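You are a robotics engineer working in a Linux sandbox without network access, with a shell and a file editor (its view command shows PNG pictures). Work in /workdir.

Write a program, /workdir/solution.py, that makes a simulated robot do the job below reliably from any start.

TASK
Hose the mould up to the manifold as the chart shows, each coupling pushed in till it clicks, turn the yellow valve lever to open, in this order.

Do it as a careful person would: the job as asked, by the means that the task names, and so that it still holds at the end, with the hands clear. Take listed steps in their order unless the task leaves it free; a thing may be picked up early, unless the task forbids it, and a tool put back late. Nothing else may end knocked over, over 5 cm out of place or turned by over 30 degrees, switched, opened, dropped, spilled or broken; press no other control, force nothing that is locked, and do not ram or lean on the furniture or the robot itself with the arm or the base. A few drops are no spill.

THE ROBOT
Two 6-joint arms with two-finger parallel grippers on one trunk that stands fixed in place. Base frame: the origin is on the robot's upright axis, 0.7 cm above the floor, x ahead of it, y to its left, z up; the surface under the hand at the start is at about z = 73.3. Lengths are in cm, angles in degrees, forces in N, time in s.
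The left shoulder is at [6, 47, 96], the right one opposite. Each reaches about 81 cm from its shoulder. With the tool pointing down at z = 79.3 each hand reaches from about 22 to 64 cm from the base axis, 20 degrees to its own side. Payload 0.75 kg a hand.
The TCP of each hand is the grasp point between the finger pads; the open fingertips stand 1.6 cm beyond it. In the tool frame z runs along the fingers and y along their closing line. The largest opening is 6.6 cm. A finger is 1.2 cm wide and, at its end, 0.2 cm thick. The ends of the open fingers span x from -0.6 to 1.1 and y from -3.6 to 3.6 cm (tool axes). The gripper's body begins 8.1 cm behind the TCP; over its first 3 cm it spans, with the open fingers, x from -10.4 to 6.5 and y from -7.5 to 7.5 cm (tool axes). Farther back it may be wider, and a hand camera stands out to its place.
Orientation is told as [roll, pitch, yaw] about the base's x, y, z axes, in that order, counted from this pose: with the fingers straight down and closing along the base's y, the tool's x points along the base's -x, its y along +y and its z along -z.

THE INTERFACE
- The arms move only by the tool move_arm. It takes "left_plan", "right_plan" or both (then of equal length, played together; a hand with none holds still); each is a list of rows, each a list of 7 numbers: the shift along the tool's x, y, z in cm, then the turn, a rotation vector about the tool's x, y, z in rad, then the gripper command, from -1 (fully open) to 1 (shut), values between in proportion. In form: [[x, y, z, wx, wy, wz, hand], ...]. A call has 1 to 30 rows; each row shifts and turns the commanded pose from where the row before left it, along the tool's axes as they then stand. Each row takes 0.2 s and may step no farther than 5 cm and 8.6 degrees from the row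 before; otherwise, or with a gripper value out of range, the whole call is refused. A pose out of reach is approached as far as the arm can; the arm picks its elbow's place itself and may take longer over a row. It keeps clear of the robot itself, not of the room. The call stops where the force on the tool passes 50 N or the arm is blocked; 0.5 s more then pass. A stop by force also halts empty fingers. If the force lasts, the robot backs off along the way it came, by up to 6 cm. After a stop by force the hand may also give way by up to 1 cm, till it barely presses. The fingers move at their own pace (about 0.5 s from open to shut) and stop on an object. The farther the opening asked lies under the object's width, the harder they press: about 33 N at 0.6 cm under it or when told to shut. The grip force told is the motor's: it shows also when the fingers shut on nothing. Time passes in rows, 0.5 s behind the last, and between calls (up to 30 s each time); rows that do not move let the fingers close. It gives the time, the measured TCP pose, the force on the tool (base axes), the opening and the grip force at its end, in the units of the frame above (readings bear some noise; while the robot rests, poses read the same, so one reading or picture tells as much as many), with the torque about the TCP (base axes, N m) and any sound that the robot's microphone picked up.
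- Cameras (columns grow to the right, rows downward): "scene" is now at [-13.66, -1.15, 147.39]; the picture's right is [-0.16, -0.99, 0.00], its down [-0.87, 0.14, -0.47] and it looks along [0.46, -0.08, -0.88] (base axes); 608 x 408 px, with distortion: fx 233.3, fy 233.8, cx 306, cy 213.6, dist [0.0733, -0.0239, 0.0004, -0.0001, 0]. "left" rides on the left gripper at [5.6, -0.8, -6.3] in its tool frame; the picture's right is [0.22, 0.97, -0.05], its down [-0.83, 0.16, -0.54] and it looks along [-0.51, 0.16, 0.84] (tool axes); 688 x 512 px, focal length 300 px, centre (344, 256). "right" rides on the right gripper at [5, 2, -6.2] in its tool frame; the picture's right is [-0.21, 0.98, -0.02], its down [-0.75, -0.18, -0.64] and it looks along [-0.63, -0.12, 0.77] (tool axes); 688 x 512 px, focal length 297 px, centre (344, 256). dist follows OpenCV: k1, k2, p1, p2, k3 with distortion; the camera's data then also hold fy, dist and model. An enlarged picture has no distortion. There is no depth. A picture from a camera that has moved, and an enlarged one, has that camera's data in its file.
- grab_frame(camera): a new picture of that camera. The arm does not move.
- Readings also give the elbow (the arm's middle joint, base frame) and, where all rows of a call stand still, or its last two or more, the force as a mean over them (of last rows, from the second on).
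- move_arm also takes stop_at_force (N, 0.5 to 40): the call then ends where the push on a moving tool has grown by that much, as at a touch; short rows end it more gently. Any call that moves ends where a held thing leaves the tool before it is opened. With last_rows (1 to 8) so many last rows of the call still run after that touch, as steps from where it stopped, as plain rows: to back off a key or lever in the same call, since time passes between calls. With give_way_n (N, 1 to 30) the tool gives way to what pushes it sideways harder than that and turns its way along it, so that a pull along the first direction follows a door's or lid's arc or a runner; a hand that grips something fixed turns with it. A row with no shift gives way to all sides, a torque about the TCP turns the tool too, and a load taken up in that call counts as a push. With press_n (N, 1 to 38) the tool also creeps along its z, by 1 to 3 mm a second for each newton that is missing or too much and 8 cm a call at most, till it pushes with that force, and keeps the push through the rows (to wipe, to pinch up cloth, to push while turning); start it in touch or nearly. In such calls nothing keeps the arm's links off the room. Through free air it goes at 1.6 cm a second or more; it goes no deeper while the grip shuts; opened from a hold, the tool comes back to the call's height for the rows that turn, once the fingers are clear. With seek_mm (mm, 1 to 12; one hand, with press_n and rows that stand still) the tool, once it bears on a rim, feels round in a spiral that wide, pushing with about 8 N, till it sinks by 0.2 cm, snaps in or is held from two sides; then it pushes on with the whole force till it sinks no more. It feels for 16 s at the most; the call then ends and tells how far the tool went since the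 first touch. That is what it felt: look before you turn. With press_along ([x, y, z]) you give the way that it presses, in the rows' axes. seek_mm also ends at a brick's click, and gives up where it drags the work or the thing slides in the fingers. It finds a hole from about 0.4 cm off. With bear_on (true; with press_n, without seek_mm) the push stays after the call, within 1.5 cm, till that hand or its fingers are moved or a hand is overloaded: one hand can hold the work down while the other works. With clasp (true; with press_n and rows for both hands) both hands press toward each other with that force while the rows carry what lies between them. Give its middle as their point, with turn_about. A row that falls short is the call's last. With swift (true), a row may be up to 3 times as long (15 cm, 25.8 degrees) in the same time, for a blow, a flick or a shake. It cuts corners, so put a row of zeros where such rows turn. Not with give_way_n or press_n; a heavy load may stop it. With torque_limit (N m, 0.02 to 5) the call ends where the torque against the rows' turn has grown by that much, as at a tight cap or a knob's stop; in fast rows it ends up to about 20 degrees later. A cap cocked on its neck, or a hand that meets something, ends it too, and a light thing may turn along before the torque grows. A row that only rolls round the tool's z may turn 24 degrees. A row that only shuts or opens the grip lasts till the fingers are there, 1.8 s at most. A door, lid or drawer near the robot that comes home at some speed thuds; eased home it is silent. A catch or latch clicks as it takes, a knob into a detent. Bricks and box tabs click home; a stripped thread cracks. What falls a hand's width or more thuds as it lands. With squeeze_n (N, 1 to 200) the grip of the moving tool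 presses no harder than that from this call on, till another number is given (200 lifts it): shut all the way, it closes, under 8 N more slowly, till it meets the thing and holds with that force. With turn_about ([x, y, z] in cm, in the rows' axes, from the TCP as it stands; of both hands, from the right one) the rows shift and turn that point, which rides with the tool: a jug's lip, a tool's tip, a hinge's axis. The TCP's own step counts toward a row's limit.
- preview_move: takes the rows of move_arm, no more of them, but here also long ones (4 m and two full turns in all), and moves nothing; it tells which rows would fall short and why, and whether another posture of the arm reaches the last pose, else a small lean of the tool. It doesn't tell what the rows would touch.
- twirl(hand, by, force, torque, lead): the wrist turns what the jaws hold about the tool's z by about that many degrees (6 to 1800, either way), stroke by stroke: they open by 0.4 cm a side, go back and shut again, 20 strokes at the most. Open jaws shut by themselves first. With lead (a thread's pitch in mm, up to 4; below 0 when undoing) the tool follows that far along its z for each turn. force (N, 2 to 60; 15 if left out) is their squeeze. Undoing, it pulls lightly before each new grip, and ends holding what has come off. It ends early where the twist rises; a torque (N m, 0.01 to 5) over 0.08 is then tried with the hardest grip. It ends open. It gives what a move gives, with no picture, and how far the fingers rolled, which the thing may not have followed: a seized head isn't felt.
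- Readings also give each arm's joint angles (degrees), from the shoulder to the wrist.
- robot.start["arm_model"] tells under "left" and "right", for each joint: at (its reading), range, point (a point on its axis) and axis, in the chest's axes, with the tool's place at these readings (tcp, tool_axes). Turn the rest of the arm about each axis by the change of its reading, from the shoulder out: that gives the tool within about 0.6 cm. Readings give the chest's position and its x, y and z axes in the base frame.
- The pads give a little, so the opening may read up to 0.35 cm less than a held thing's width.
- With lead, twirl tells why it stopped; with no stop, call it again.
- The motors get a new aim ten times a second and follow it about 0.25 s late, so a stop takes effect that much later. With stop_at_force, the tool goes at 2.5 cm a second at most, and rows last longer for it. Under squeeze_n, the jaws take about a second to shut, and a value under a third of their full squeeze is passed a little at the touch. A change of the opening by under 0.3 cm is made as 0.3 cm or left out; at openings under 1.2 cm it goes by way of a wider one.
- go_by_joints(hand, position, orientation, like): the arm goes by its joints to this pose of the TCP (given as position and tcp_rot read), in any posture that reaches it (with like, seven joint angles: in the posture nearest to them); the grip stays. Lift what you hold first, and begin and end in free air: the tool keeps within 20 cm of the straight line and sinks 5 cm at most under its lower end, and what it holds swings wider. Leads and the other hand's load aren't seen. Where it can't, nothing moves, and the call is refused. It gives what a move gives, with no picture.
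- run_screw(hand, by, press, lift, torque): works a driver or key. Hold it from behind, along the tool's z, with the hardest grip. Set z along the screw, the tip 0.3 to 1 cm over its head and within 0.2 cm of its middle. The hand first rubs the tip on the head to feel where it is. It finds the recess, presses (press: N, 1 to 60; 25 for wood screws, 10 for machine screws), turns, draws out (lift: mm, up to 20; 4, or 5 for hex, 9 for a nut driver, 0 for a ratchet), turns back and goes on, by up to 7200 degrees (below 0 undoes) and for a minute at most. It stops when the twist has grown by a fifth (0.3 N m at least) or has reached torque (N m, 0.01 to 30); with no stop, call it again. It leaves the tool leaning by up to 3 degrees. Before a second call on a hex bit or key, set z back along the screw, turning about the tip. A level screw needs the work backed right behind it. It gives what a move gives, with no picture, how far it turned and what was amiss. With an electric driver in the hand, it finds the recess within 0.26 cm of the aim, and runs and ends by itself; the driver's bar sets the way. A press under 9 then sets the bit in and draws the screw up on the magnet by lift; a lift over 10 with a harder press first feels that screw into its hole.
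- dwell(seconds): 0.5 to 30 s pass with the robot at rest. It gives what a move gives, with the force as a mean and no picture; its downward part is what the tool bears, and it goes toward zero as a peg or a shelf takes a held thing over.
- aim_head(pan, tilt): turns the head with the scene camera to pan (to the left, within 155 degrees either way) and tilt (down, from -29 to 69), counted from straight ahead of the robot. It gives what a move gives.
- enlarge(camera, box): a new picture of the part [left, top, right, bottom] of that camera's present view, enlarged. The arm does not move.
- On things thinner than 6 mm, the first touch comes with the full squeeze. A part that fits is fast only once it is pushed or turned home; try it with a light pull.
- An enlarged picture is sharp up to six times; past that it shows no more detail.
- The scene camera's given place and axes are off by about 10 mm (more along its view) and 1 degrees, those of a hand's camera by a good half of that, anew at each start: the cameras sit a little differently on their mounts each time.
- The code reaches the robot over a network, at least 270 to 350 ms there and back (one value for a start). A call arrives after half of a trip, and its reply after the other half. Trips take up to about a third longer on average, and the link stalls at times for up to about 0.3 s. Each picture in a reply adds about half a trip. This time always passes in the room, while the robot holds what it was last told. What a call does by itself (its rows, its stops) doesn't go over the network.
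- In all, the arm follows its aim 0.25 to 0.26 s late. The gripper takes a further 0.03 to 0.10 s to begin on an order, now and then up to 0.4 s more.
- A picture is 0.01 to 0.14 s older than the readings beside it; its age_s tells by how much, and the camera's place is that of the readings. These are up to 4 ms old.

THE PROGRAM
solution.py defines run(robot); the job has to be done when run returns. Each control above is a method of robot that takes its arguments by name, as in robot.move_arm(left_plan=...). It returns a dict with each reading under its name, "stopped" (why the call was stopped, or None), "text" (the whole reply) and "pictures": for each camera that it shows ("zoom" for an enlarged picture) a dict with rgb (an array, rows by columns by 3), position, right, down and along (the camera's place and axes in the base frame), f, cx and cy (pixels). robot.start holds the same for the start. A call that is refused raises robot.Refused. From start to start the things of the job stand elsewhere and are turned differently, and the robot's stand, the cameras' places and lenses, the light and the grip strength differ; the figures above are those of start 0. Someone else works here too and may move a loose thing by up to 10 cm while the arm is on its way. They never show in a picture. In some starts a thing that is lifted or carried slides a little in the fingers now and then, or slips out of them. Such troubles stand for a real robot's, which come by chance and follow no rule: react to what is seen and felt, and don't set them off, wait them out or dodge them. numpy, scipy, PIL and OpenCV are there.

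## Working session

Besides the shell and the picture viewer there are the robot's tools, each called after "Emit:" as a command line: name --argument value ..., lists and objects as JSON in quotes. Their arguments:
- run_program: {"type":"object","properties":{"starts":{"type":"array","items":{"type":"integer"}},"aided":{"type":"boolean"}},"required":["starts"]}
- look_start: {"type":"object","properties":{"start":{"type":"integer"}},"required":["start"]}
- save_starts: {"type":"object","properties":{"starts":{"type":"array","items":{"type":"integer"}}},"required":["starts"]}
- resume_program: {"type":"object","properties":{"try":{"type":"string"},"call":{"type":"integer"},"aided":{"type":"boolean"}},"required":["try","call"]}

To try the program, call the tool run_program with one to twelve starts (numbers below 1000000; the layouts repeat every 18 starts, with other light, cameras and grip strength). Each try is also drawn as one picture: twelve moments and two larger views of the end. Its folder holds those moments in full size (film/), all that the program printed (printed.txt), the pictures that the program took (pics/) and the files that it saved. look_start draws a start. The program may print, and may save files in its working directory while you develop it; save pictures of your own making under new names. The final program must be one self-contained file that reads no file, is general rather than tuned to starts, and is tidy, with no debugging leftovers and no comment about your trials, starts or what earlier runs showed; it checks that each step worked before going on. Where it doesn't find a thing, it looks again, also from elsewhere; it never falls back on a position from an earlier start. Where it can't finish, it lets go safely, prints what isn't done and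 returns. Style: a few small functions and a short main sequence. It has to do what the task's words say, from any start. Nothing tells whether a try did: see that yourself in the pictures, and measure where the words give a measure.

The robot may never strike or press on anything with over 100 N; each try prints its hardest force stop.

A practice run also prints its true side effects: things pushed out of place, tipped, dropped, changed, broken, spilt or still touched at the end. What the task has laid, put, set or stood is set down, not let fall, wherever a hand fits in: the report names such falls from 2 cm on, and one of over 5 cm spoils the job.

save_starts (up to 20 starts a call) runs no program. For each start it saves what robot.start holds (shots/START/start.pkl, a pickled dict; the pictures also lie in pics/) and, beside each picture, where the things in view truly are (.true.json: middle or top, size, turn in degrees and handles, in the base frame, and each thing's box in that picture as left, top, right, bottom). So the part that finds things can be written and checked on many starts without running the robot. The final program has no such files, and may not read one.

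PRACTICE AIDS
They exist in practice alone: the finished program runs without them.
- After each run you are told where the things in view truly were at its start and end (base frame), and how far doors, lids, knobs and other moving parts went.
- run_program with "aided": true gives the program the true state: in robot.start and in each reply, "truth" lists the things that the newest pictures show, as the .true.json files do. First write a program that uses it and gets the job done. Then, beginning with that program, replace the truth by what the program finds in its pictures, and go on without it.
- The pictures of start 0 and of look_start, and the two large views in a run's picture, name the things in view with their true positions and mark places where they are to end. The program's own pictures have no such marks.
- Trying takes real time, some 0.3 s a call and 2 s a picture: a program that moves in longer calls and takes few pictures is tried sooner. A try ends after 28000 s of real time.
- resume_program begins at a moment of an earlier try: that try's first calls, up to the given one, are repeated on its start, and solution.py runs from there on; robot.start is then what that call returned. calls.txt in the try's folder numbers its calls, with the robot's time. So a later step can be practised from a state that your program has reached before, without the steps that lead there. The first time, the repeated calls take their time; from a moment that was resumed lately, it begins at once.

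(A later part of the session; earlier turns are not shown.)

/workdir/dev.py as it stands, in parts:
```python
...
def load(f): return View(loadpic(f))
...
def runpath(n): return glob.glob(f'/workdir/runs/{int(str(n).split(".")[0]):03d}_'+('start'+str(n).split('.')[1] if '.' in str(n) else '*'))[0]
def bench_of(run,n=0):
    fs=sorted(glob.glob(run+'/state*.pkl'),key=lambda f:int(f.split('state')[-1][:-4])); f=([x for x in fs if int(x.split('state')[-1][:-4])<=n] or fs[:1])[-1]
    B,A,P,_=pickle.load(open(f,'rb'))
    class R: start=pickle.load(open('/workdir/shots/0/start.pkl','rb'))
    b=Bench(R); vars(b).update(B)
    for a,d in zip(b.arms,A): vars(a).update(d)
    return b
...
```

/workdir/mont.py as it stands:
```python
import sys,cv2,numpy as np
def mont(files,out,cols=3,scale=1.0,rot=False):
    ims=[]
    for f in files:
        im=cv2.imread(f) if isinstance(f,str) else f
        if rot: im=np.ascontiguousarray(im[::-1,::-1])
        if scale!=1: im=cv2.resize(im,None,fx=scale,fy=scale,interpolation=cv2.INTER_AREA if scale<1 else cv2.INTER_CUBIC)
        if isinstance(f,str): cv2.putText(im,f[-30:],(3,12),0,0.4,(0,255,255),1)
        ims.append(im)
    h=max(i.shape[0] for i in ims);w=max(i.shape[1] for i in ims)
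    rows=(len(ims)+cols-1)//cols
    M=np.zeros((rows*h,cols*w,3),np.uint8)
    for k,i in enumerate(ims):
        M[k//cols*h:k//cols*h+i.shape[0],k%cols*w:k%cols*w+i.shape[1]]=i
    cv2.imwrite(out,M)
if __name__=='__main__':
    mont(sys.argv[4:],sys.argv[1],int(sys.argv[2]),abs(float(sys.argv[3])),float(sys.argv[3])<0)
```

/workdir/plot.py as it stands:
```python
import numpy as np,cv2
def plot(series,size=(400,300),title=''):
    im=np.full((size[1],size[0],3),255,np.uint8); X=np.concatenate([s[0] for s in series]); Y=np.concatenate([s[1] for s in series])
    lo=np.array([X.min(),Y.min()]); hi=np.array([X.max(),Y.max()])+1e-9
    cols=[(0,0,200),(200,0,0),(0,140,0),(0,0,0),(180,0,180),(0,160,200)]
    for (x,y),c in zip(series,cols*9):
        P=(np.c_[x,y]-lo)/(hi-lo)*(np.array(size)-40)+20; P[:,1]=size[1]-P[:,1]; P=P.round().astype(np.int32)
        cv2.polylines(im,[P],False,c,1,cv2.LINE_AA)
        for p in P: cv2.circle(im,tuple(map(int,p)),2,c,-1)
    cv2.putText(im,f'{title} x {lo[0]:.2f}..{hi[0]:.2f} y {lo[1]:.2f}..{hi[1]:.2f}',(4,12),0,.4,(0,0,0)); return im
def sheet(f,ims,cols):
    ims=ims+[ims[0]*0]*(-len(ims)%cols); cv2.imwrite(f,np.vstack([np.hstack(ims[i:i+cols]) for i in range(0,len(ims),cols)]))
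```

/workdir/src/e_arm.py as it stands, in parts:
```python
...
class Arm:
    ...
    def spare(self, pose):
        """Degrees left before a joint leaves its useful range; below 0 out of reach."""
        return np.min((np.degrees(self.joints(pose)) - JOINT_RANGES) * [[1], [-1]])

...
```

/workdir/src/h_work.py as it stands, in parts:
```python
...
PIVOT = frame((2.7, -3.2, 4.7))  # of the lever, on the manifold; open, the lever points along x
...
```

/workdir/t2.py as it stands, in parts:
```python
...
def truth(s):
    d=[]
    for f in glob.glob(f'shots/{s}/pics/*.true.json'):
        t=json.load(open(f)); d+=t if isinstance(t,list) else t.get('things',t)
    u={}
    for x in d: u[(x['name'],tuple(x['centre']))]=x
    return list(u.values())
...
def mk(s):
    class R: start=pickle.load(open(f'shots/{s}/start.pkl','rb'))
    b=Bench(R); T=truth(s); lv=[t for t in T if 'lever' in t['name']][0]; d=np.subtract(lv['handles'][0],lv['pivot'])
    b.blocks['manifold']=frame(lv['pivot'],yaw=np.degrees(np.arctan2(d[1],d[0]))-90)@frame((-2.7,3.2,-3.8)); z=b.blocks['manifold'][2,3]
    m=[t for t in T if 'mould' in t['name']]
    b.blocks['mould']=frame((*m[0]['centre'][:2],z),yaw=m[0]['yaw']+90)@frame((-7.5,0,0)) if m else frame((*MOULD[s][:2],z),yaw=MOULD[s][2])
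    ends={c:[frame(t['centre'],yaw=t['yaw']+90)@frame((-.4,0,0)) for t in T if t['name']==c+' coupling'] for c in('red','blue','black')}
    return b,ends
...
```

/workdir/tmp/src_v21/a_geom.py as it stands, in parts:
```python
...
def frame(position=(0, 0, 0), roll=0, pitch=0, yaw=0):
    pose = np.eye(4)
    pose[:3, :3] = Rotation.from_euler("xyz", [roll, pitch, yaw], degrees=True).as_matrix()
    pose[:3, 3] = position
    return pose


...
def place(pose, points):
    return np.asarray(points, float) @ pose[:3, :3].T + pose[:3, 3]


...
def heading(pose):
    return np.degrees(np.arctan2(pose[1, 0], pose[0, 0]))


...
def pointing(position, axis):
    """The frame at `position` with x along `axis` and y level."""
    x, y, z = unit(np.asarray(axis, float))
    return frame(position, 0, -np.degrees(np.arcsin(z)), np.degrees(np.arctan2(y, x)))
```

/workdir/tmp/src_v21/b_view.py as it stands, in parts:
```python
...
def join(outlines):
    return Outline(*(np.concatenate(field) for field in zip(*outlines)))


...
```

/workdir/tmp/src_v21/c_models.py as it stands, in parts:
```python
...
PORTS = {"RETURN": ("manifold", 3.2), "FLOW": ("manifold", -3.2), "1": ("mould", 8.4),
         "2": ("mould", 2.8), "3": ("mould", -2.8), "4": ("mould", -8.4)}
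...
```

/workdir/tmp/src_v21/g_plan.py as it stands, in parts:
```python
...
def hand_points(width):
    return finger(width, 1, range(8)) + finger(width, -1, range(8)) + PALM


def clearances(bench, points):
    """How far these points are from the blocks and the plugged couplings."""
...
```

```bash
cd /workdir && cat src/g_plan.py; for f in build.sh m1.py m2.py m3.py devwrap.py dev.py sub.py su.py ns.py cl.py st.py pv.py sv.py; do echo "=== $f"; cat $f; done
```

```text
# ---------------------------------------------------------------- room and reach

# Poses of a coupling in the hand, by how far the hand leans back over the hose.
GRIPS = {tilt: frame((-0.4, 0, -0.85), pitch=tilt) for tilt in range(-2, 29, 6)}
STRADDLE = 3.3  # the opening that passes over a sleeve
RUN_UP = 3.0
# Each block as boxes between two corners: body and top plate; body and valve.
SOLIDS = {"mould": [((0, -11.5, -6), (14, 11.5, 2.1)), ((2.8, -13, -6), (15, 13, 4.7))],
          "manifold": [((0, -6.3, -6), (5.6, 6.3, 2.4)), ((1.6, -4.5, 0), (3.8, 4.5, 5.2))]}

Way = namedtuple("Way", "comfort arm grip")


def hand_points(width):
    return finger(width, 1, range(8)) + finger(width, -1, range(8)) + PALM


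def clearances(bench, points):
    """How far these points are from the blocks and the plugged couplings."""
    solids = [(bench.blocks[name], *box, 0) for name in SOLIDS for box in SOLIDS[name]]
    solids += [(bench.port(name), (-6, 0, 0), (0, 0, 0), SLEEVE_RADIUS) for name in bench.plugged]
    least = np.inf
    for pose, low, high, rounding in solids:
        local = place(inv(pose), points)
        least = np.minimum(least, norm(local - np.clip(local, low, high), axis=-1) - rounding)
    return least


def comfort(bench, arm, pose):
    """Up to 1 where the hand has room and reach to spare, below 0 where it can't go."""
    points = place(pose, hand_points(STRADDLE))
    room = min(clearances(bench, points).min(), points[:, 0].min() - BODY)
    return min(arm.spare(pose) / 25, 2.5 * (room - 0.2), 1)


def best_roll(bench, arm, grip, name):
    """The comfort of plugging with this grip, and the sideways lean that gives it."""
    def worst(roll):
        return min(comfort(bench, arm, bench.port(name) @ frame((-back, 0, 0), roll) @ inv(grip))
                   for back in (COLLAR, TIP + RUN_UP)) * (1 - abs(roll) / 100)

    return max((worst(roll), roll) for roll in range(-36, 37, 6))


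def plugging_ways(bench, name):
    """The comfort, arm and grip of the better ways to reach that port."""
    ways = [Way(best_roll(bench, arm, grip, name)[0] * (1 - abs(tilt - 16) / 40), arm, grip)
            for arm, (tilt, grip) in product(bench.arms, GRIPS.items())]
    least = max(0, 0.35 * max(way.comfort for way in ways))
    if not least:
        raise Failed(f"no hand can get at port {name}")
    return [way for way in ways if way.comfort > least]


def carrying_ways(bench):
    return [Way(1 - abs(tilt - 22) / 40, arm, grip)
            for arm, (tilt, grip) in product(bench.arms, GRIPS.items())]


def best_way(bench, ways, *ends):
    """The best of these ways for a hand that also has to reach a coupling at these poses."""
    def rated(way):
        rest = min(comfort(bench, way.arm, end @ inv(way.grip)) for end in ends)
        return way._replace(comfort=min(way.comfort, 2 * rest))

    return max(map(rated, ways), key=itemgetter(0), default=Way(-1, None, None))


def room_at(bench, colour, places):
    """How far fingers that come down on these places stay from the blocks and the other hoses."""
    others = np.concatenate([points for other, points in bench.hoses.items() if other != colour])
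    return np.minimum(distance(places * FLAT, others * FLAT), clearances(bench, places) - 1)


def free_spot(bench, name, end):
    """The way to carry that end to a free spot from where a hand gets on to its port; the spot."""
    def merit(spot):
        room = room_at(bench, colour, place(spot, [(-3, 0, 0), (0, 0, 0), (2, 0, 0)])).min()
        return (6 * min(room, 4) - norm(spot[:3, 3] - place(port, (-16, 0, 0)))
                - 0.7 * norm(spot[:3, 3] - end[:3, 3]))

    colour, port, onward = bench.colour(name), bench.port(name), plugging_ways(bench, name)
    places = (45, 0, bench.top() + SLEEVE_RADIUS) + grid((18, 1.5), (45, 1.5), (0, 1))
    for anchor in bench.anchors(colour):
        places = places[norm(places - anchor, axis=1) < max(norm(place(port, EXIT) - anchor), 24)]
    spots = [frame(point, yaw=np.clip(heading(pointing(point, point - end[:3, 3])), -most, most))
             for point in places for most in (20, 50)]
    for least, spot in product((0.3, 0.05), sorted(spots, key=merit, reverse=True)[:700]):
        if best_way(bench, onward, spot).comfort > least * max(way.comfort for way in onward):
            way = best_way(bench, carrying_ways(bench), end, spot)
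            if way.comfort > 0.05:
                return way, spot
    raise Failed("no hand can bring the coupling to a free spot")


def best_tug(bench, colour, end):
    """The way to draw the end at that place into the open, and the hose's poses in that pull."""
    own, tugs = bench.hoses[colour], []
    pulls = np.concatenate([circle(0, far, "", axes=(0, 1), count=12).points for far in (6, 10)])
    for point in own[(own[:, 2] < bench.top() + 2) & (distance(own, end) > 4)][::2]:
        near = own[distance(own, point) < 2]
        axis = np.linalg.svd(near - near.mean(0))[2][0] * FLAT
        point = np.r_[point[:2], bench.top() + 0.7]
        goals, leash = point + pulls, norm(end - point)
        merits = (8 * min(room_at(bench, colour, point), 3.5) - leash - 0.3 * norm(pulls, axis=1)
                  + 4 * room_at(bench, colour, np.linspace(point[None], goals, 5)).min(0).clip(0, 3)
                  + 6 * room_at(bench, colour, goals + leash * unit(end - goals)).clip(0, 5))
        draws = distance(goals, end) > leash + 3
        for anchor in bench.anchors(colour):
            draws &= distance(goals, anchor) < norm(point - anchor) + 1
        tugs += [(merit, pointing(point, way), pointing(goal, way))
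                 for merit, goal in zip(merits[draws], goals[draws]) for way in (axis, -axis)]
    for _, *poses in sorted(tugs, key=itemgetter(0), reverse=True):
        way = best_way(bench, carrying_ways(bench), *poses)
        if way.comfort > 0.2:
            return way, *poses
    raise Failed(f"no hand can get at the {colour} hose")


def route(bench, arm, colour, goal):
    """Poses that lead a held coupling round the blocks, and round or else over hanging hoses."""
    def lifted(pose, height):
        return raised(pose, bench.top() + height - pose[2, 3])

    def room(poses):
        points = np.concatenate([place(pose, body) for pose in poses])
        return clearances(bench, points).min() if min(map(arm.spare, poses)) > -4 else -1

    def cost(poses):
        places = np.array([pose[:3, 3] for pose in poses])
        low = places[0, 2] < bench.top() + PORT_HEIGHT
        gaps = distance(np.linspace(places[::2], places[1:2], 12) * FLAT, loops * FLAT)
        crossing = gaps.min() < min(5, 0.9 * gaps[0].min())
        for anchor in bench.anchors(colour):
            first, middle, last = distance(places, anchor)
            crossing += 3.0 * (middle > max(first, 24 if low else last) + 1)
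        return (norm(places[1] - midway[:3, 3]) * (1 if low else 3)
                + crossing * (200 if low else 40))

    start, body = arm.pose(), np.r_[hand_points(2)[::3], [(2.6, 0, -2), (-3, 0, -1), (0, 0, -1.8)]]
    loops = np.reshape([point for other, points in bench.hoses.items() for point in points
                        if len(bench.anchors(other)) == 2], (-1, 3))
    midway = lifted(arm.path(start, goal, 2)[1], 9.3)
    routes = [(lifted(start, z), lifted(frame(aside) @ midway, z), lifted(goal, max(z, 9.3)))
              for z in (3.5, 9.3, 11.5, 14.5) for aside in grid((18, 3), (18, 3), (0, 1))]
    for first, via, last in sorted(routes, key=cost):
        needed = np.clip(0.8 * room([first, last]), 0.8, 2.5)
        if room([via]) > needed < room(arm.path(first, via, 8) + arm.path(via, last, 8)):
            note('route', first[:3, 3], via[:3, 3], last[:3, 3], cost((first, via, last)))  #DEV
            return first, via, last
    raise Failed("there is no way round the blocks")
=== build.sh
#!/bin/bash
cat src/[a-y]_*.py $1 devwrap.py > solution.py
if [ -n "$2" ]; then echo "_STATE='$(base64 -w0 $2)'" >> solution.py; fi
python -c "import ast;ast.parse(open('solution.py').read())"
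=== m1.py


def run(robot):
    bench = restored(robot)
    try:
        if bench is None:
            bench = Bench(robot); survey(bench)
        hose_up(bench, 7)
        snapshot(bench)
        open_valve(bench)
    except Failed as why: print(why)
    bench.look((48,-5,75),70)
=== m2.py

def run(robot):
    bench=restored(robot)
    if bench is None:
        bench=Bench(robot); survey(bench)
    snapshot(bench)
    for arm in bench.arms:
        arm.go_home(); arm.move(rest=3); note('still',arm.pose_at(arm.angles()-arm.offsets))
    open_valve(bench)
=== m3.py

def run(robot):
    bench=restored(robot); L,R=bench.arms; M=bench.blocks['mould']
    def tr():
        v=bench.look(M[:3,3],40); p,h=fit(v,M,SHAPES['mould'].outline,1.2,(2,2,.02,.1,.1,6)); print('seen',six(inv(M)@p),h.mean())
    tr()
    at={R:lambda x,z: M@frame((x,10.3,z-.5),pitch=-25), L:lambda x,z: M@frame((13,13,3.6),yaw=-90)@frame((x,0,z),pitch=-50)}
    way={R:M[:3,:3]@(.92,.38,0),L:M[:3,:3]@(.4,-.92,0)}
    for a in(R,L):
        print(a.spare(at[a](-1,0)),clearance(bench,place(at[a](-4,0),hand_points(0))))
        a.jaws=0; a.move(at[a](-5,15),at[a](-4,2)); a.lead=np.zeros(6); a.ease(at[a](-2.5,0),learn=1); a.ease(at[a](-.8,0))
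    F={R:15,L:15}; T={a:a.pose() for a in(R,L)}
    for i in range(9):
        for a in(R,L):
            try: a.press(T[a],T[a][:3,3],F[a]*way[a])
            except Stopped: print(a.reply['stopped'][:90]); F[a]-=25
            f=norm(a['wrist_force']); 
            if i%2==0: print(a.side,round(F[a]),six(inv(M)@a.pose())[:3],M[:3,:3].T@a['wrist_force'])
            F[a]+=np.clip(.5*(47-f),-5,9)
    for a in(R,L): a.move(at[a](-3,0),at[a](-5,15),step=1); a.go_home()
    tr()
=== devwrap.py


import pickle as _pk
class _Spy:
    def __init__(s,r): s._r=r; s.start=r.start; s.Refused=r.Refused; s.log=[]; s.last=r.start; s.n=0; s.truth=r.start.get('truth')
    def __getattr__(s,name):
        f=getattr(s._r,name)
        def g(**k):
            r=f(**k); s.n+=1
            slim=lambda d:{a:b for a,b in d.items() if a not in('pictures','arm_model')}
            if 'time' in r: s.last=r
            if r.get('pictures'): s.truth=r.get('truth'); s.log.append((k['camera'],'pic',k,{**slim(s.last),'truth':s.truth,'n':s.n}))
            else: s.log.append((name,'call',k,{**slim(r),'n':s.n}))
            return r
        return g
_run=run
def run(robot):
    global SPY
    SPY=_Spy(robot); np.set_printoptions(precision=2,suppress=True,linewidth=200)
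    try: _run(SPY)
    finally:
        _pk.dump(SPY.log,open('log.pkl','wb')); _pk.dump(_notes,open('notes.pkl','wb'))
        open('notes.txt','w').write('\n'.join(' '.join(' '.join(str(six(x) if getattr(x,'shape',0)==(4,4) else round(x,2) if isinstance(x,float) else x).split()) for x in n) for n in _notes)+'\n')
_notes=[]
def six(T): return np.r_[T[:3,3],Rotation.from_matrix(T[:3,:3]).as_euler('xyz',degrees=True)]
def note(*a): _notes.append((SPY.n,*a))
def truths(colour): return [(t['centre'],t['yaw']+90,t.get('tilt')) for t in SPY.truth or [] if t['name']==colour+' coupling']
def snapshot(b):
    keep=lambda o:{k:v for k,v in vars(o).items() if k not in('robot','reply','arms')}
    _pk.dump((keep(b),[keep(a) for a in b.arms],{k:{**{x:y for x,y in p.items() if x!='rgb'},'shape':np.shape(p['rgb'])} for k,p in SPY.start['pictures'].items()},SPY.n),open(f'state{SPY.n}.pkl','wb')); note('SNAP')
def restored(robot):
    if '_STATE' not in globals(): return None
    import base64
    B,A,P,SPY.n=_pk.loads(base64.b64decode(_STATE)); robot.start={**robot.start,'pictures':{k:{**p,'rgb':np.zeros(p['shape'],np.uint8)} for k,p in P.items()}}
    b=Bench(robot); vars(b).update(B)
    for a,d in zip(b.arms,A): vars(a).update(d)
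    return b
=== dev.py
import glob,json,pickle,sys,os
for f in sorted(glob.glob('/workdir/src/[a-y]_*.py')): exec(compile(open(f).read(),f,'exec'))
from mont import mont
np.set_printoptions(precision=2,suppress=True,linewidth=200)
def loadpic(f):
    d=json.load(open(f[:-4]+'.json')); d['rgb']=cv2.imread(f)[...,::-1]; return d
def load(f): return View(loadpic(f))
def six(T): return np.r_[T[:3,3],Rotation.from_matrix(T[:3,:3]).as_euler('xyz',degrees=True)]
def draw(v,items,s=1,crop=None):
    im=np.clip(v.rgb[...,::-1],0,255).astype(np.uint8); im=cv2.resize(im,None,fx=s,fy=s,interpolation=cv2.INTER_CUBIC); allp=[]
    for T,o,h in items:
        if callable(o): o=o(place(inv(T),v.pose[:3,3]))
        P=(v.project(place(T,o.points))+.5)*s-.5; allp.append(P)
        if h is None or len(h)!=len(P): h=np.ones(len(P),bool)
        for p,k in zip(P,h):
            if abs(p).max()<1e4: cv2.circle(im,tuple(int(x) for x in np.round(p*8)),8,(0,255,0) if k else (255,0,255),-1,cv2.LINE_AA,3)
    if crop:
        c=np.concatenate(allp).mean(0); im=cv2.getRectSubPix(im,crop,tuple(float(x) for x in np.clip(c.round(),0,np.array(im.shape[1::-1])-1)))
    return im
def logpics(run):
    L=[l for l in pickle.load(open(run+'/log.pkl','rb')) if l[1]=='pic']
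    F=[f for f in sorted(glob.glob(run+'/pics/*.png')) if '/000_' not in f]
    assert len(L)==len(F)
    return [(f,l[0],l[3]) for f,l in zip(F,L)]
def read(l,h): return frame(l[h+'_position'],*l[h+'_tcp_rot'])
def note(*a):
    if VERB: print(*[six(x) if getattr(x,'shape',0)==(4,4) else x for x in a])
VERB=False
def truths(c): return []
def runpath(n): return glob.glob(f'/workdir/runs/{int(str(n).split(".")[0]):03d}_'+('start'+str(n).split('.')[1] if '.' in str(n) else '*'))[0]
def bench_of(run,n=0):
    fs=sorted(glob.glob(run+'/state*.pkl'),key=lambda f:int(f.split('state')[-1][:-4])); f=([x for x in fs if int(x.split('state')[-1][:-4])<=n] or fs[:1])[-1]
    B,A,P,_=pickle.load(open(f,'rb'))
    class R: start=pickle.load(open('/workdir/shots/0/start.pkl','rb'))
    b=Bench(R); vars(b).update(B)
    for a,d in zip(b.arms,A): vars(a).update(d)
    return b
def views(run):
    """{call number: (camera, file, log entry)}"""
    L=[l for l in pickle.load(open(run+'/log.pkl','rb')) if l[1]=='pic']
    F=sorted((f for f in glob.glob(run+'/pics/*.png')),key=lambda f:int(os.path.basename(f).split('_')[0]))[-len(L):]
    return {l[3]['n']:(l[0],f,l[3]) for f,l in zip(F,L)}
def view_at(run,n,V=None):
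    cam,f,r=(V or views(run))[n]; b=bench_of(run,n); v=load(f); a=None
    if cam=='scene': v.pose=b.head@b.head_fix
    else: a=b.arms[cam=='right']; a.reply=r; v.pose=a.pose()@a.mount; [v.hide(place(a.pose(),finger(a['opening'],s,(0,5)))) for s in(-1,1) if a['opening']>2 or s*a.mount[1,3]>a['opening']/2]
    return v,b,a,r
=== sub.py
def sub(f,a,b):
    f='/workdir/src/'+[x for x in __import__('os').listdir('/workdir/src') if x.startswith(f+'_')][0]
    s=open(f).read(); assert s.count(a)==1,(f,a,s.count(a)); open(f,'w').write(s.replace(a,b))
def subdef(f,name,new):
    """replace a top-level function"""
    import re
    f='/workdir/src/'+[x for x in __import__('os').listdir('/workdir/src') if x.startswith(f+'_')][0]
    s=open(f).read(); m=re.search(r'^def '+name+r'\(.*?(?=\n\n\n|\n*\Z)',s,re.S|re.M); assert m,name
    open(f,'w').write(s[:m.start()]+new.strip('\n')+s[m.end():] if new else s[:m.start()]+s[m.end()+3:])
=== su.py
# su.py run... : the steps of each run; details only where something stands out
from dev import *
np.set_printoptions(precision=1)
for k in sys.argv[1:]:
  for run in sorted(glob.glob(f'/workdir/runs/{int(k.split(".")[0]):03d}_'+('start'+k.split('.')[1] if '.' in k else '*'))):
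    N=pickle.load(open(run+'/notes.pkl','rb')); S=[i for i,n in enumerate(N) if n[1]=='SNAP']; out=[]
    for a,b in zip(S,S[1:]+[len(N)]):
        G={}
        for n in N[a:b]: G.setdefault(n[1],[]).append(n[2:])
        if 'SHIFT' in G: x=G['SHIFT'][0]; s=('TUG' if x[1]=='TUG' else 'shift')+f' {x[0]} {x[2][0]}'; g=x[3]
        elif 'PLAN' in G: x=G['PLAN'][0]; s=f'{x[1][:3]} {x[2][0]}{x[3]:.1f}'; g=x[4]
        elif 'lever' in G: s='lever '+str([round(x[1]) for x in G['lever']]); g=None
        elif 'FAILED' in G or 'push' in G: s='?'; g=None
        else: continue
        s=f'@{N[a][0]} {s}'+(f' t{six(g)[4]:.0f}' if g is not None else '')
        if len(G.get('down',[]))>2: s+=f" dn{len(G['down'])} {G['down'][-1][1][:3]}"
        if 'opening' in G and not 1.6<G['opening'][0][0]<1.72: s+=f" op{G['opening'][0][0]}"
        if 'sight' in G and min(x[2] for x in G['sight'])<32: s+=f" h{min(x[2] for x in G['sight'])}"
        if len(G.get('run',[]))>5: R=[x for x in G['run'] if x[0]>0]; s+=f" runs{len(G['run'])}/{len(R)}"
        if 'push' in G: s+=f" F{G['push'][-1][0]}"
        if 'LOST' in G: s+=' LOST'+G['LOST'][0][0]
        if 'STOP' in G: s+=' STOP'*len(G['STOP'])
        if 'FAILED' in G: s+=' FAIL '+G['FAILED'][0][0][-24:]
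        out.append(' '.join(s.split()))
    print(run[14:],' | '.join(out))
=== ns.py
# nt.py run [from to] : notes
from dev import *
run=runpath(sys.argv[1])
a,b=(int(sys.argv[2]),int(sys.argv[3])) if len(sys.argv)>3 else (0,1e9)
keys=sys.argv[4].split(',') if len(sys.argv)>4 else None
for n in pickle.load(open(run+'/notes.pkl','rb')):
    if a<=n[0]<=b and (keys is None or n[1] in keys): print(' '.join(' '.join(str(six(x) if getattr(x,'shape',0)==(4,4) else round(x,2) if isinstance(x,float) else x).split()) for x in n)[:220])
=== cl.py
# cl.py run from to side : calls
from dev import *
run=runpath(sys.argv[1]); h={'l':'left','r':'right'}[sys.argv[4]]
for l in pickle.load(open(run+'/log.pkl','rb')):
    r=l[3]
    if int(sys.argv[2])<=r['n']<=int(sys.argv[3]) and l[1]=='call' and 'time' in r: print(r['n'],l[0][:4],len(l[2].get(h+'_plan',[])),r[h+'_position'],r[h+'_tcp_rot'],r[h+'_wrist_force'],r[h+'_opening'],[round(x) for x in r[h+'_joint angles']],(r['stopped'] or '')[:60])
=== st.py
# st.py run cols scale [from to] : the head's view before each step
from dev import *
from plot import sheet
run=runpath(sys.argv[1]); V=views(run); s=float(sys.argv[3]); ims=[]
N=pickle.load(open(run+'/notes.pkl','rb'))
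S=[n[0] for n in N if n[1]=='SNAP']
lo,hi=(int(sys.argv[4]),int(sys.argv[5])) if len(sys.argv)>5 else (0,1e9)
for a,b in zip(S,S[1:]+[1e9]):
    ks=[k for k in V if a<k<=b and V[k][0]=='scene' and json.load(open(V[k][1][:-4]+'.json'))['f']<1100]
    if not ks or not lo<=a<=hi: continue
    n=min(ks); im=cv2.imread(V[n][1])
    im=cv2.resize((255*(im/255)**.85).astype(np.uint8),(int(608*s),int(408*s)),interpolation=cv2.INTER_AREA)
    t=' '.join(f'{x[1][0]}:{x[2][:3]}>{x[3][:3]},{str(x[4])[0]}' if x[1]!='FAILED' else 'FAIL' for x in N if a<x[0]<=b and x[1] in('PLAN','SHIFT','FAILED'))
    cv2.putText(im,f'{n} {t}',(3,im.shape[0]-5),0,.45,(0,255,255),1); ims.append(im)
sheet('tmp/m.png',ims,int(sys.argv[2]))
=== pv.py
# pv.py run cols scale n n n ... : pictures by call number (hand views turned upright)
from dev import *
from plot import sheet
run=runpath(sys.argv[1]); V=views(run); s=float(sys.argv[3]); ims=[]
for n in map(int,sys.argv[4:]):
    n=max(k for k in V if k<=n); im=cv2.imread(V[n][1])
    if V[n][0]!='scene': im=im[::-1,::-1]
    im=cv2.resize((255*(im/255)**.8).astype(np.uint8),(int(688*s),int(688*s*im.shape[0]/im.shape[1])),interpolation=cv2.INTER_AREA if s<1 else cv2.INTER_CUBIC)
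    cv2.putText(im,f'{n} {V[n][0]}',(3,14),0,.5,(0,255,255),1); ims.append(im)
h=max(i.shape[0] for i in ims); sheet('tmp/m.png',[np.pad(i,((0,h-i.shape[0]),(0,0),(0,0))) for i in ims],int(sys.argv[2]))
=== sv.py
# sv.py cols scale run:n ... : in-hand pictures with the noted fits
from dev import *
from plot import sheet
ims=[]; s=float(sys.argv[2])
for a in sys.argv[3:]:
    k,n=a.split(':'); n=int(n); run=runpath(k); v,b,arm,r=view_at(run,n); N=pickle.load(open(run+'/notes.pkl','rb'))
    plan=[x for x in N if x[0]<n and x[1] in('PLAN','SHIFT')][-1]; col,name=plan[2:4]; items=[]
    for x in N:
        if x[0]==n and x[1]=='sight': items=[(arm.pose()@x[2],partial(coupling_outline,col)),(x[3],SHAPES[PORTS[name][0]].outline)]
        if (x[0]==n and x[1]=='pick') or (x[0]==n+2 and x[1]=='down' and not items): items=[(x[2],partial(coupling_outline,col))]
    out=[]
    for T,o in items:
        if callable(o): o=o(place(inv(T),v.pose[:3,3]))
        rows,nn,px=find_edges(v,T,o,2); h=np.zeros(len(o.points),bool); h[rows]=abs(np.sum((v.project(place(T,o.points[rows]))-px)*nn,1))<1.2; out.append((T,o,h))
    v.rgb=255*(v.rgb.clip(0)/255)**.7
    im=draw(v,out)[::-1,::-1]; im=cv2.resize(im,(int(688*s),int(512*s)),interpolation=cv2.INTER_AREA); cv2.putText(im,a+''.join(f' {h.mean():.2f}' for _,_,h in out),(3,14),0,.5,(0,255,255),1); ims.append(im)
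sheet('tmp/m.png',ims,int(sys.argv[1]))
```

View /workdir/start0/pics/000_scene.png

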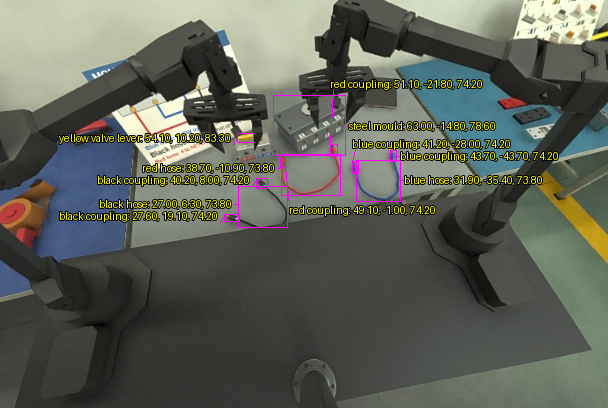

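```bash
cd /workdir && python ns.py 28.9 314 400 turn,lever,STOP | cut -c1-170; echo; python ns.py 21.4 200 400 turn,lever,STOP | cut -c1-170
```

```text
315 lever 0.99 87.0
319 turn 87.0 0 1.47 [ 4.62 3.07 -0.57 -0.18 -43.49 -125.14] [-27.8, 25.7, 12.7]
320 turn 87.0 3.2 1.44 [ 4.6 3.04 -0.57 -0.36 -43.18 -124.95] [-23.1, 16.3, 14.8]
321 turn 87.0 6.32 1.44 [ 4.6 3.04 -0.57 -0.16 -43.19 -124.95] [-28.4, 20.1, 14.3]
322 turn 87.0 9.45 1.44 [ 4.59 3.04 -0.57 -0.07 -43.19 -124.96] [-28.1, 18.5, 13.8]
323 turn 87.0 12.58 1.43 [ 4.59 3.03 -0.57 -0.36 -43.28 -124.94] [-31.9, 18.9, 13.6]
324 turn 87.0 15.67 1.43 [ 4.57 3.03 -0.57 -0.27 -43.28 -124.95] [-32.1, 16.3, 15.3]
325 turn 87.0 18.76 1.42 [ 4.58 3.02 -0.58 -0.27 -43.28 -124.95] [-36.5, 18.4, 15.3]
326 turn 87.0 21.81 1.42 [ 4.58 3.02 -0.58 -0.27 -43.28 -124.95] [-42.1, 23.7, 13.9]
327 STOP ['stopped in row 2 (left hand): the force on the tool passed its limit at 50 N (the readings are from after the stop); the commanded pose is now the measured one
332 lever 0.99 87.0
336 turn 87.0 0 1.48 [ 4.7 3.08 -0.62 -0.43 -42.78 -124.77] [-30.9, 27.5, 13.8]
337 turn 87.0 3.23 1.47 [ 4.69 3.07 -0.62 -0.42 -42.58 -124.78] [-35.4, 28.0, 14.3]
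338 turn 87.0 6.43 1.44 [ 4.67 3.04 -0.63 -0.42 -42.68 -124.88] [-26.2, 17.4, 17.4]
339 turn 87.0 9.56 1.44 [ 4.66 3.04 -0.63 -0.42 -42.68 -124.88] [-35.1, 23.6, 15.5]
340 turn 87.0 12.68 1.44 [ 4.66 3.04 -0.63 -0.42 -42.68 -124.78] [-33.7, 21.9, 16.5]
341 turn 87.0 15.8 1.44 [ 4.66 3.04 -0.63 -0.33 -42.68 -124.78] [-35.8, 19.4, 15.5]
342 turn 87.0 18.93 1.44 [ 4.65 3.04 -0.63 -0.33 -42.68 -124.78] [-39.9, 22.1, 14.7]
343 STOP ['stopped in row 2 (left hand): the force on the tool passed its limit at 51 N (the readings are from after the stop); the commanded pose is now the measured one
348 lever 0.99 87.0
352 turn 87.0 0 0.64 [ 4.89 2.24 -0.53 -0.14 -44.39 -124.59] [-11.9, 9.4, 3.6]
353 turn 79.0 0.71 0.48 [ 5.2 2.08 -0.49 0.27 -44.11 -116.01] [-9.7, 8.4, 8.0]
354 turn 71.0 0.95 0.92 [ 4.97 2.52 -0.54 -0.02 -43.7 -107.23] [-29.5, 25.6, 12.2]
355 STOP ['stopped in row 3 (left hand): the force on the tool passed its limit at 51 N (the readings are from after the stop); the commanded pose is now the measured one
360 lever 0.99 83.0
364 turn 83.0 0 0.5 [ 5.26 2.1 -0.52 0.03 -44.6 -119.98] [-9.9, 10.1, 3.3]
365 turn 75.0 0.31 0.51 [ 5.27 2.11 -0.52 -0.16 -44.59 -111.58] [-14.8, 11.5, 3.9]
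366 turn 67.0 0.65 1.0 [ 4.99 2.6 -0.51 -0.43 -43.78 -102.62] [-23.9, 22.3, 11.3]
367 STOP ['stopped in row 3 (left hand): the force on the tool passed its limit at 50 N (the readings are from after the stop); the commanded pose is now the measured one
372 lever 0.98 75.0
376 turn 75.0 0 0.5 [ 5.01 2.1 -0.5 -0.67 -44.67 -111.26] [-12.0, 11.3, 3.8]
377 turn 67.0 0.29 0.53 [ 5.01 2.13 -0.48 -0.44 -44.18 -103.1 ] [-18.3, 14.8, 5.4]
378 turn 59.0 0.66 0.61 [ 4.88 2.21 -0.5 -0.43 -43.88 -94.72] [-26.4, 23.7, 9.5]
379 turn 51.0 1.3 0.68 [ 4.76 2.28 -0.55 -0.6 -43.48 -86.45] [-31.2, 27.4, 12.5]
380 STOP ['stopped in row 3 (left hand): the force on the tool passed its limit at 50 N (the readings are from after the stop); the commanded pose is now the measured one
385 lever 0.98 59.0
389 turn 59.0 0 0.32 [ 4.76 1.92 -0.51 0.12 -44.61 -95.29] [-13.3, 10.6, 3.0]
390 turn 51.0 0.0 0.49 [ 4.62 2.09 -0.51 0.14 -44.1 -86.83] [-16.4, 13.8, 7.1]
391 STOP ['stopped in row 3 (left hand): the force on the tool passed its limit at 50 N (the readings are from after the stop); the commanded pose is now the measured one

273 lever 0.99 88.0
277 turn 88.0 0 0.28 [ 5.43 1.88 -0.58 0.16 -44.72 -136.37] [-8.2, 8.6, 2.6]
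278 turn 80.0 0.0 0.4 [ 5.35 2. -0.47 0.57 -44.71 -128.39] [-9.7, 8.6, 2.6]
279 turn 72.0 0.0 0.89 [ 4.8 2.49 -0.64 -0.14 -44.33 -119.84] [-18.1, 14.2, 6.0]
280 turn 64.0 1.47 0.9 [ 4.71 2.5 -0.65 -0.25 -44.13 -111.32] [-21.2, 15.1, 5.8]
281 turn 56.0 2.98 0.72 [ 4.74 2.32 -0.64 0.13 -44.22 -102.83] [-19.4, 14.5, 5.6]
282 turn 48.0 3.93 0.5 [ 4.79 2.1 -0.63 0.14 -44.12 -94.53] [-19.7, 15.8, 5.4]
283 turn 40.0 4.23 0.61 [ 4.63 2.21 -0.67 -0.32 -43.84 -85.59] [-27.5, 25.2, 10.7]
284 turn 32.0 4.86 0.58 [ 4.58 2.18 -0.66 -0.32 -43.74 -77.48] [-31.3, 28.0, 13.2]
285 turn 24.0 5.4 0.21 [ 4.64 1.81 -0.66 0.27 -44.52 -70.24] [-18.9, 17.8, 4.8]
286 turn 16.0 4.83 -0.01 [ 4.59 1.59 -0.66 -0.02 -44.63 -62.13] [-19.9, 18.7, 4.2]
287 turn 8.0 3.6 -0.16 [ 4.55 1.44 -0.67 0.08 -44.43 -54.52] [-19.6, 19.6, 4.6]
288 turn 0.0 1.91 -0.07 [ 4.44 1.53 -0.7 0.58 -43.91 -47.31] [-27.6, 26.5, 9.7]
289 turn 0 0.51 -0.03 [ 4.78 1.57 -0.83 0.28 -44.32 -46.72] [-11.8, 11.5, 4.1]
290 STOP ['stopped in row 5 (left hand): the force on the tool passed its limit at 50 N (the readings are from after the stop); the commanded pose is now the measured one
295 lever 0.86 1.0
```

```bash
cd /workdir && ls runs/028_start9 runs/028_start9/film; rm -f tmp/m.png; python pv.py 28.9 2 0.9 315 400; cat t2.py | head -30
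```

```text
runs/028_start9:
calls.txt
film
film.png
log.pkl
notes.pkl
notes.txt
pics
printed.txt
solution.py
state127.pkl
state182.pkl
state218.pkl
state248.pkl
state280.pkl
state312.pkl
state314.pkl
state40.pkl
state61.pkl
state95.pkl

runs/028_start9/film:
00_0s.png
01_15s.png
02_59s.png
03_88s.png
04_128s.png
05_162s.png
06_232s.png
07_289s.png
08_401s.png
09_499s.png
10_654s.png
11_717s.png
from dev import *
import time
def truth(s):
    d=[]
    for f in glob.glob(f'shots/{s}/pics/*.true.json'):
        t=json.load(open(f)); d+=t if isinstance(t,list) else t.get('things',t)
    u={}
    for x in d: u[(x['name'],tuple(x['centre']))]=x
    return list(u.values())
MOULD={1:(53.4,-14.7,.6)}
for _s,(_x,_y,_a) in {4:(56.8,-22.1,13),6:(62.2,-11.6,71),7:(64.6,-20.8,38)}.items(): MOULD[_s]=(*(frame((_x,_y,0),yaw=_a)@frame((-7.5,0,0)))[:2,3],_a)
def mk(s):
    class R: start=pickle.load(open(f'shots/{s}/start.pkl','rb'))
    b=Bench(R); T=truth(s); lv=[t for t in T if 'lever' in t['name']][0]; d=np.subtract(lv['handles'][0],lv['pivot'])
    b.blocks['manifold']=frame(lv['pivot'],yaw=np.degrees(np.arctan2(d[1],d[0]))-90)@frame((-2.7,3.2,-3.8)); z=b.blocks['manifold'][2,3]
    m=[t for t in T if 'mould' in t['name']]
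    b.blocks['mould']=frame((*m[0]['centre'][:2],z),yaw=m[0]['yaw']+90)@frame((-7.5,0,0)) if m else frame((*MOULD[s][:2],z),yaw=MOULD[s][2])
    ends={c:[frame(t['centre'],yaw=t['yaw']+90)@frame((-.4,0,0)) for t in T if t['name']==c+' coupling'] for c in('red','blue','black')}
    return b,ends
if __name__=='__main__':
  for s in range(18):
    b,E=mk(s); out=[]
    for n in PORTS:
        b.plugged=set(PORTS)-{n}
        o=[max((*best_roll(b,a,frame(GRIP,pitch=t),n),t) for t in(10,16,22,28)) for a in b.arms]
        out.append(n[0]+':'+'/'.join(f'{e:.1f},{r},{t}' if e>0 else '-' for e,r,t in o))
    b.plugged=set()
    print(s,round(heading(b.blocks['mould'])),*out,'|',*[c[:3]+':'+','.join(''.join(a.side[0] for a in b.arms if max(comfort(b,a,e@inv(frame(GRIP,pitch=t))) for t in(10,16,22,28))>0) or '-' for e in E[c]) for c in E])
```

View /workdir/tmp/m.png

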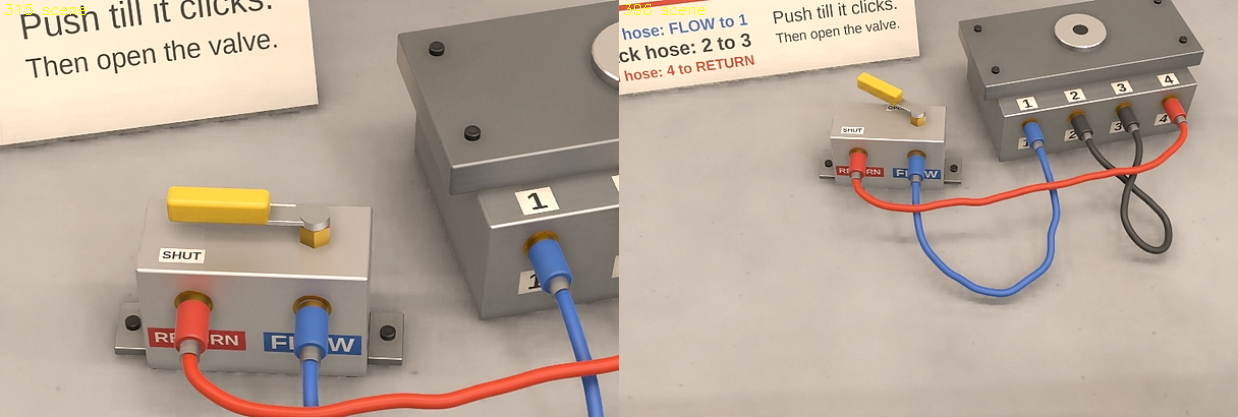

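```bash
cd /workdir && cat > t18.py <<'E'
from t2 import *
for s in range(18):
    b,E=mk(s); pivot=b.blocks['manifold']@PIVOT; a=b.arms[0]; b.plugged=set(PORTS)
    def behind(angle,t):
        point = place(pivot @ frame(yaw=angle), (6.3, 1.4, 0))
        return frame(point, 0, -t, heading(pointing(point, point - a.shoulder)))
    ch=[t for t in truth(s) if 'chart' in t['name']]
    print(s,pivot[:2,3],round(heading(pivot)),round(heading(inv(pivot)@behind(45,20))),[round(min(a.spare(behind(x,t)) for x in range(-10,115,10))) for t in (10,20,28,36,45)],round(min(clearances(b,place(behind(x,20),hand_points(0))).min() for x in range(-10,20,10)),1),ch[:1])
print([t for t in truth(0) if 'lever' in t['name']])
E
python t18.py; grep -h -i "lever" runs/028_start9/printed.txt | head
```

```text
0 [54.5  5.7] 5 -40 [-1, -1, 6, 7, -8] 2.1 []
1 [55.5  6.2] 2 -36 [-1, -1, 1, 8, -7] 2.1 []
2 [52.7 -4.3] -4 -38 [-1, -1, -1, -1, -1] 2.1 []
3 [51.1 11. ] -6 -26 [-1, 15, 13, 0, -95] 2.1 []
4 [53.  -1.2] 4 -45 [-1, -1, -1, 0, -2] 2.1 []
5 [46.5  2.3] 0 -42 [-1, 11, 17, 4, -95] 2.1 []
6 [51.8  5.6] 0 -36 [-1, -1, 13, 6, -9] 2.1 []
7 [51.9 -4.5] 2 -45 [-1, -1, -1, -1, 0] 2.1 []
8 [53.   8.7] 6 -39 [-1, 9, 16, 3, -95] 2.1 []
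9 [54.6 -3.6] -6 -35 [-1, -1, -1, -1, -1] 2.1 []
10 [51.4  1. ] 2 -42 [-1, -1, 0, 9, -6] 2.1 []
11 [54.3  7.6] 1 -34 [-1, -1, 10, 6, -9] 2.1 []
12 [53.5 -1.2] -6 -34 [-1, -1, -1, -1, 0] 2.1 []
13 [50.2 -4.5] -1 -43 [-1, -1, -1, -1, -1] 2.1 []
14 [49.2  3.6] -2 -37 [-1, 4, 14, 5, -95] 2.1 []
15 [52.3 10.4] -5 -27 [-1, 12, 15, 2, -95] 2.1 []
16 [50.3  0.2] 4 -45 [-1, -1, 4, 10, -5] 2.1 []
17 [50.   4.4] -6 -32 [-1, -1, 14, 6, -9] 2.1 []
[{'name': 'yellow valve lever', 'centre': [54.1, 10.2, 83.3], 'handles': [[54.0, 11.1, 83.4]], 'moves': 'turns', 'axis': [0.0, 0.0, -1.0], 'pivot': [54.5, 5.7, 82.6], 'now': 0.0, 'shut_open': [0.0, 90.0], 'box': [246, 332, 312, 349]}]
the lever does not turn
```

```bash
cd /workdir && cat > t19.py <<'E'
from dev import *
for k in sys.argv[1:]:
    run=runpath(k); N=pickle.load(open(run+'/notes.pkl','rb')); L={l[3]['n']:l[3] for l in pickle.load(open(run+'/log.pkl','rb'))}
    out=[]
    for n in N:
        if n[1]=='lever': out.append(f'\n  L{n[3]:.0f}')
        if n[1]=='turn':
            T=n[5]; j=L[n[0]]['left_joint angles']; F=n[6]
            out.append(f'{n[2]:.0f}:y{T[1,3]:.1f} z{T[2,3]:.1f} F{norm(F[:2]):.0f}/{F[2]:.0f} e{j[3]:.0f}')
        if n[1]=='STOP' and out: out.append('STOP')
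    print(k,' | '.join(out)[:900])
print(bench_of(run).arms[0].links)
E
python t19.py 21.1 21.5 21.12 28.13 28.0 28.16
```

```text
21.1 
  L90 | 90:y2.4 z-0.4 F11/3 e96 | 82:y2.2 z-0.4 F12/3 e94 | 74:y2.6 z-0.6 F22/7 e93 | 66:y2.7 z-0.6 F35/12 e92 | 58:y2.6 z-0.6 F34/10 e89 | 50:y2.5 z-0.6 F31/10 e87 | 42:y2.3 z-0.7 F34/6 e85 | 34:y2.3 z-0.7 F36/6 e82 | 26:y2.1 z-0.7 F32/7 e79 | 18:y2.0 z-0.7 F37/8 e77 | 10:y1.7 z-0.7 F34/8 e74 | 2:y1.6 z-0.7 F43/9 e71 | 0:y1.6 z-0.7 F43/9 e70 | STOP | 
  L-1
21.5 
  L88 | 88:y2.0 z-0.4 F8/3 e105 | 80:y2.1 z-0.4 F11/3 e104 | 72:y2.6 z-0.6 F20/6 e103 | 64:y2.4 z-0.6 F21/6 e101 | 56:y2.3 z-0.6 F20/5 e100 | 48:y2.2 z-0.6 F20/4 e98 | 40:y2.1 z-0.6 F20/4 e95 | 32:y2.0 z-0.7 F21/5 e93 | 24:y2.0 z-0.7 F21/4 e91 | 16:y1.9 z-0.7 F21/4 e89 | 8:y1.7 z-0.7 F22/5 e86 | 0:y1.6 z-0.7 F25/6 e84 | STOP | 
  L-0
21.12 
  L87 | 87:y2.0 z-0.4 F14/2 e84 | 79:y2.2 z-0.5 F17/3 e82 | 71:y2.6 z-0.5 F37/11 e81 | 63:y2.5 z-0.5 F35/8 e78 | 55:y2.3 z-0.6 F34/9 e76 | 47:y2.2 z-0.6 F36/7 e73 | 39:y2.1 z-0.6 F35/8 e70 | 31:y2.1 z-0.6 F37/8 e67 | 23:y2.0 z-0.7 F38/7 e64 | 15:y1.8 z-0.7 F39/8 e60 | 7:y1.8 z-0.7 F44/10 e57 | 0:y1.8 z-0.7 F46/9 e54 | -10:y2.5 z-0.9 F44/7 e50 | 
  L-0
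28.13 
  L88 | 88:y1.9 z-0.5 F11/3 e86 | 80:y2.0 z-0.6 F14/4 e86 | 72:y2.7 z-0.7 F38/14 e85 | STOP | 
  L85 | 85:y1.9 z-0.6 F13/2 e86 | 77:y2.0 z-0.4 F5/3 e85 | 69:y2.5 z-0.5 F31/9 e84 | 61:y2.4 z-0.5 F28/8 e82 | 53:y2.2 z-0.5 F29/8 e79 | 45:y2.2 z-0.6 F29/7 e77 | 37:y2.3 z-0.6 F29/6 e74 | 29:y2.1 z-0.6 F30/6 e71 | 21:y2.1 z-0.6 F31/6 e68 | 13:y2.0 z-0.7 F31/6 e65 | 5:y1.9 z-0.7 F32/6 e61 | 0:y1.9 z-0.7 F33/6 e59 | STOP | 
  L-2
28.0 
  L89 | 89:y2.0 z-0.5 F11/3 e99 | 81:y2.1 z-0.6 F12/3 e98 | 73:y2.7 z-0.6 F27/9 e97 | 65:y2.7 z-0.7 F35/11 e95 | 57:y2.5 z-0.6 F32/10 e93 | 49:y2.5 z-0.7 F37/10 e91 | STOP | 
  L57 | 57:y2.2 z-0.5 F13/3 e93 | 49:y2.2 z-0.6 F13/2 e91 | 41:y2.5 z-0.7 F32/11 e89 | STOP | 
  L52 | 52:y2.1 z-0.6 F12/3 e91 | 44:y2.1 z-0.5 F16/3 e89 | 36:y2.6 z-0.7 F37/12 e87 | STOP | 
  L48 | 48:y2.1 z-0.6 F13/2 e90 | 40:y2.2 z-0.7 F16/4 e88 | 32:y2.7 z-0.7 F46/17 e86 | STOP | 
  L46 | 46:y2.1 z-0.6 F14/2 e90 | 38:y2.1 z-0.6 F15/3 e87 | 30:y2.6 z-0.7 F44/16 e86 | STOP | 
  L42 | 42:y2.0 z-0.6 F13/2 e88 | 34:y2.2 z-0.7 F26/7 e86 | STOP
28.16 
  L87 | 87:y2.2 z-0.5 F10/4 e97 | 79:y2.2 z-0.4 F15/4 e96 | 71:y2.9 z-0.5 F34/10 e95 | 71:y2.8 z-0.5 F36/11 e95 | 71:y2.8 z-0.5 F36/11 e95 | STOP | 
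  L84 | 84:y1.9 z-0.5 F12/4 e96 | 76:y2.2 z-0.5 F13/3 e95 | 68:y2.8 z-0.5 F30/12 e94 | STOP | 
  L82 | 82:y2.2 z-0.5 F13/2 e96 | 74:y2.1 z-0.5 F14/3 e94 | 66:y2.8 z-0.5 F29/8 e94 | STOP | 
  L80 | 80:y2.2 z-0.5 F13/2 e96 | 72:y2.2 z-0.5 F14/4 e95 | 64:y2.8 z-0.5 F37/14 e94 | 56:y2.4 z-0.5 F32/10 e91 | STOP | 
  L64 | 64:y2.0 z-0.4 F13/3 e93 | 56:y2.2 z-0.4 F21/5 e91 | 48:y2.5 z-0.4 F32/10 e89 | 40:y2.3 z-0.5 F32/9 e87 | STOP | 
  L45 | 45:y2.1 z-0.5 F14/3 e88 | 37:y2.2 z-0.5 F18/6 e86 | STOP
[30.59 30.   19.97]
```

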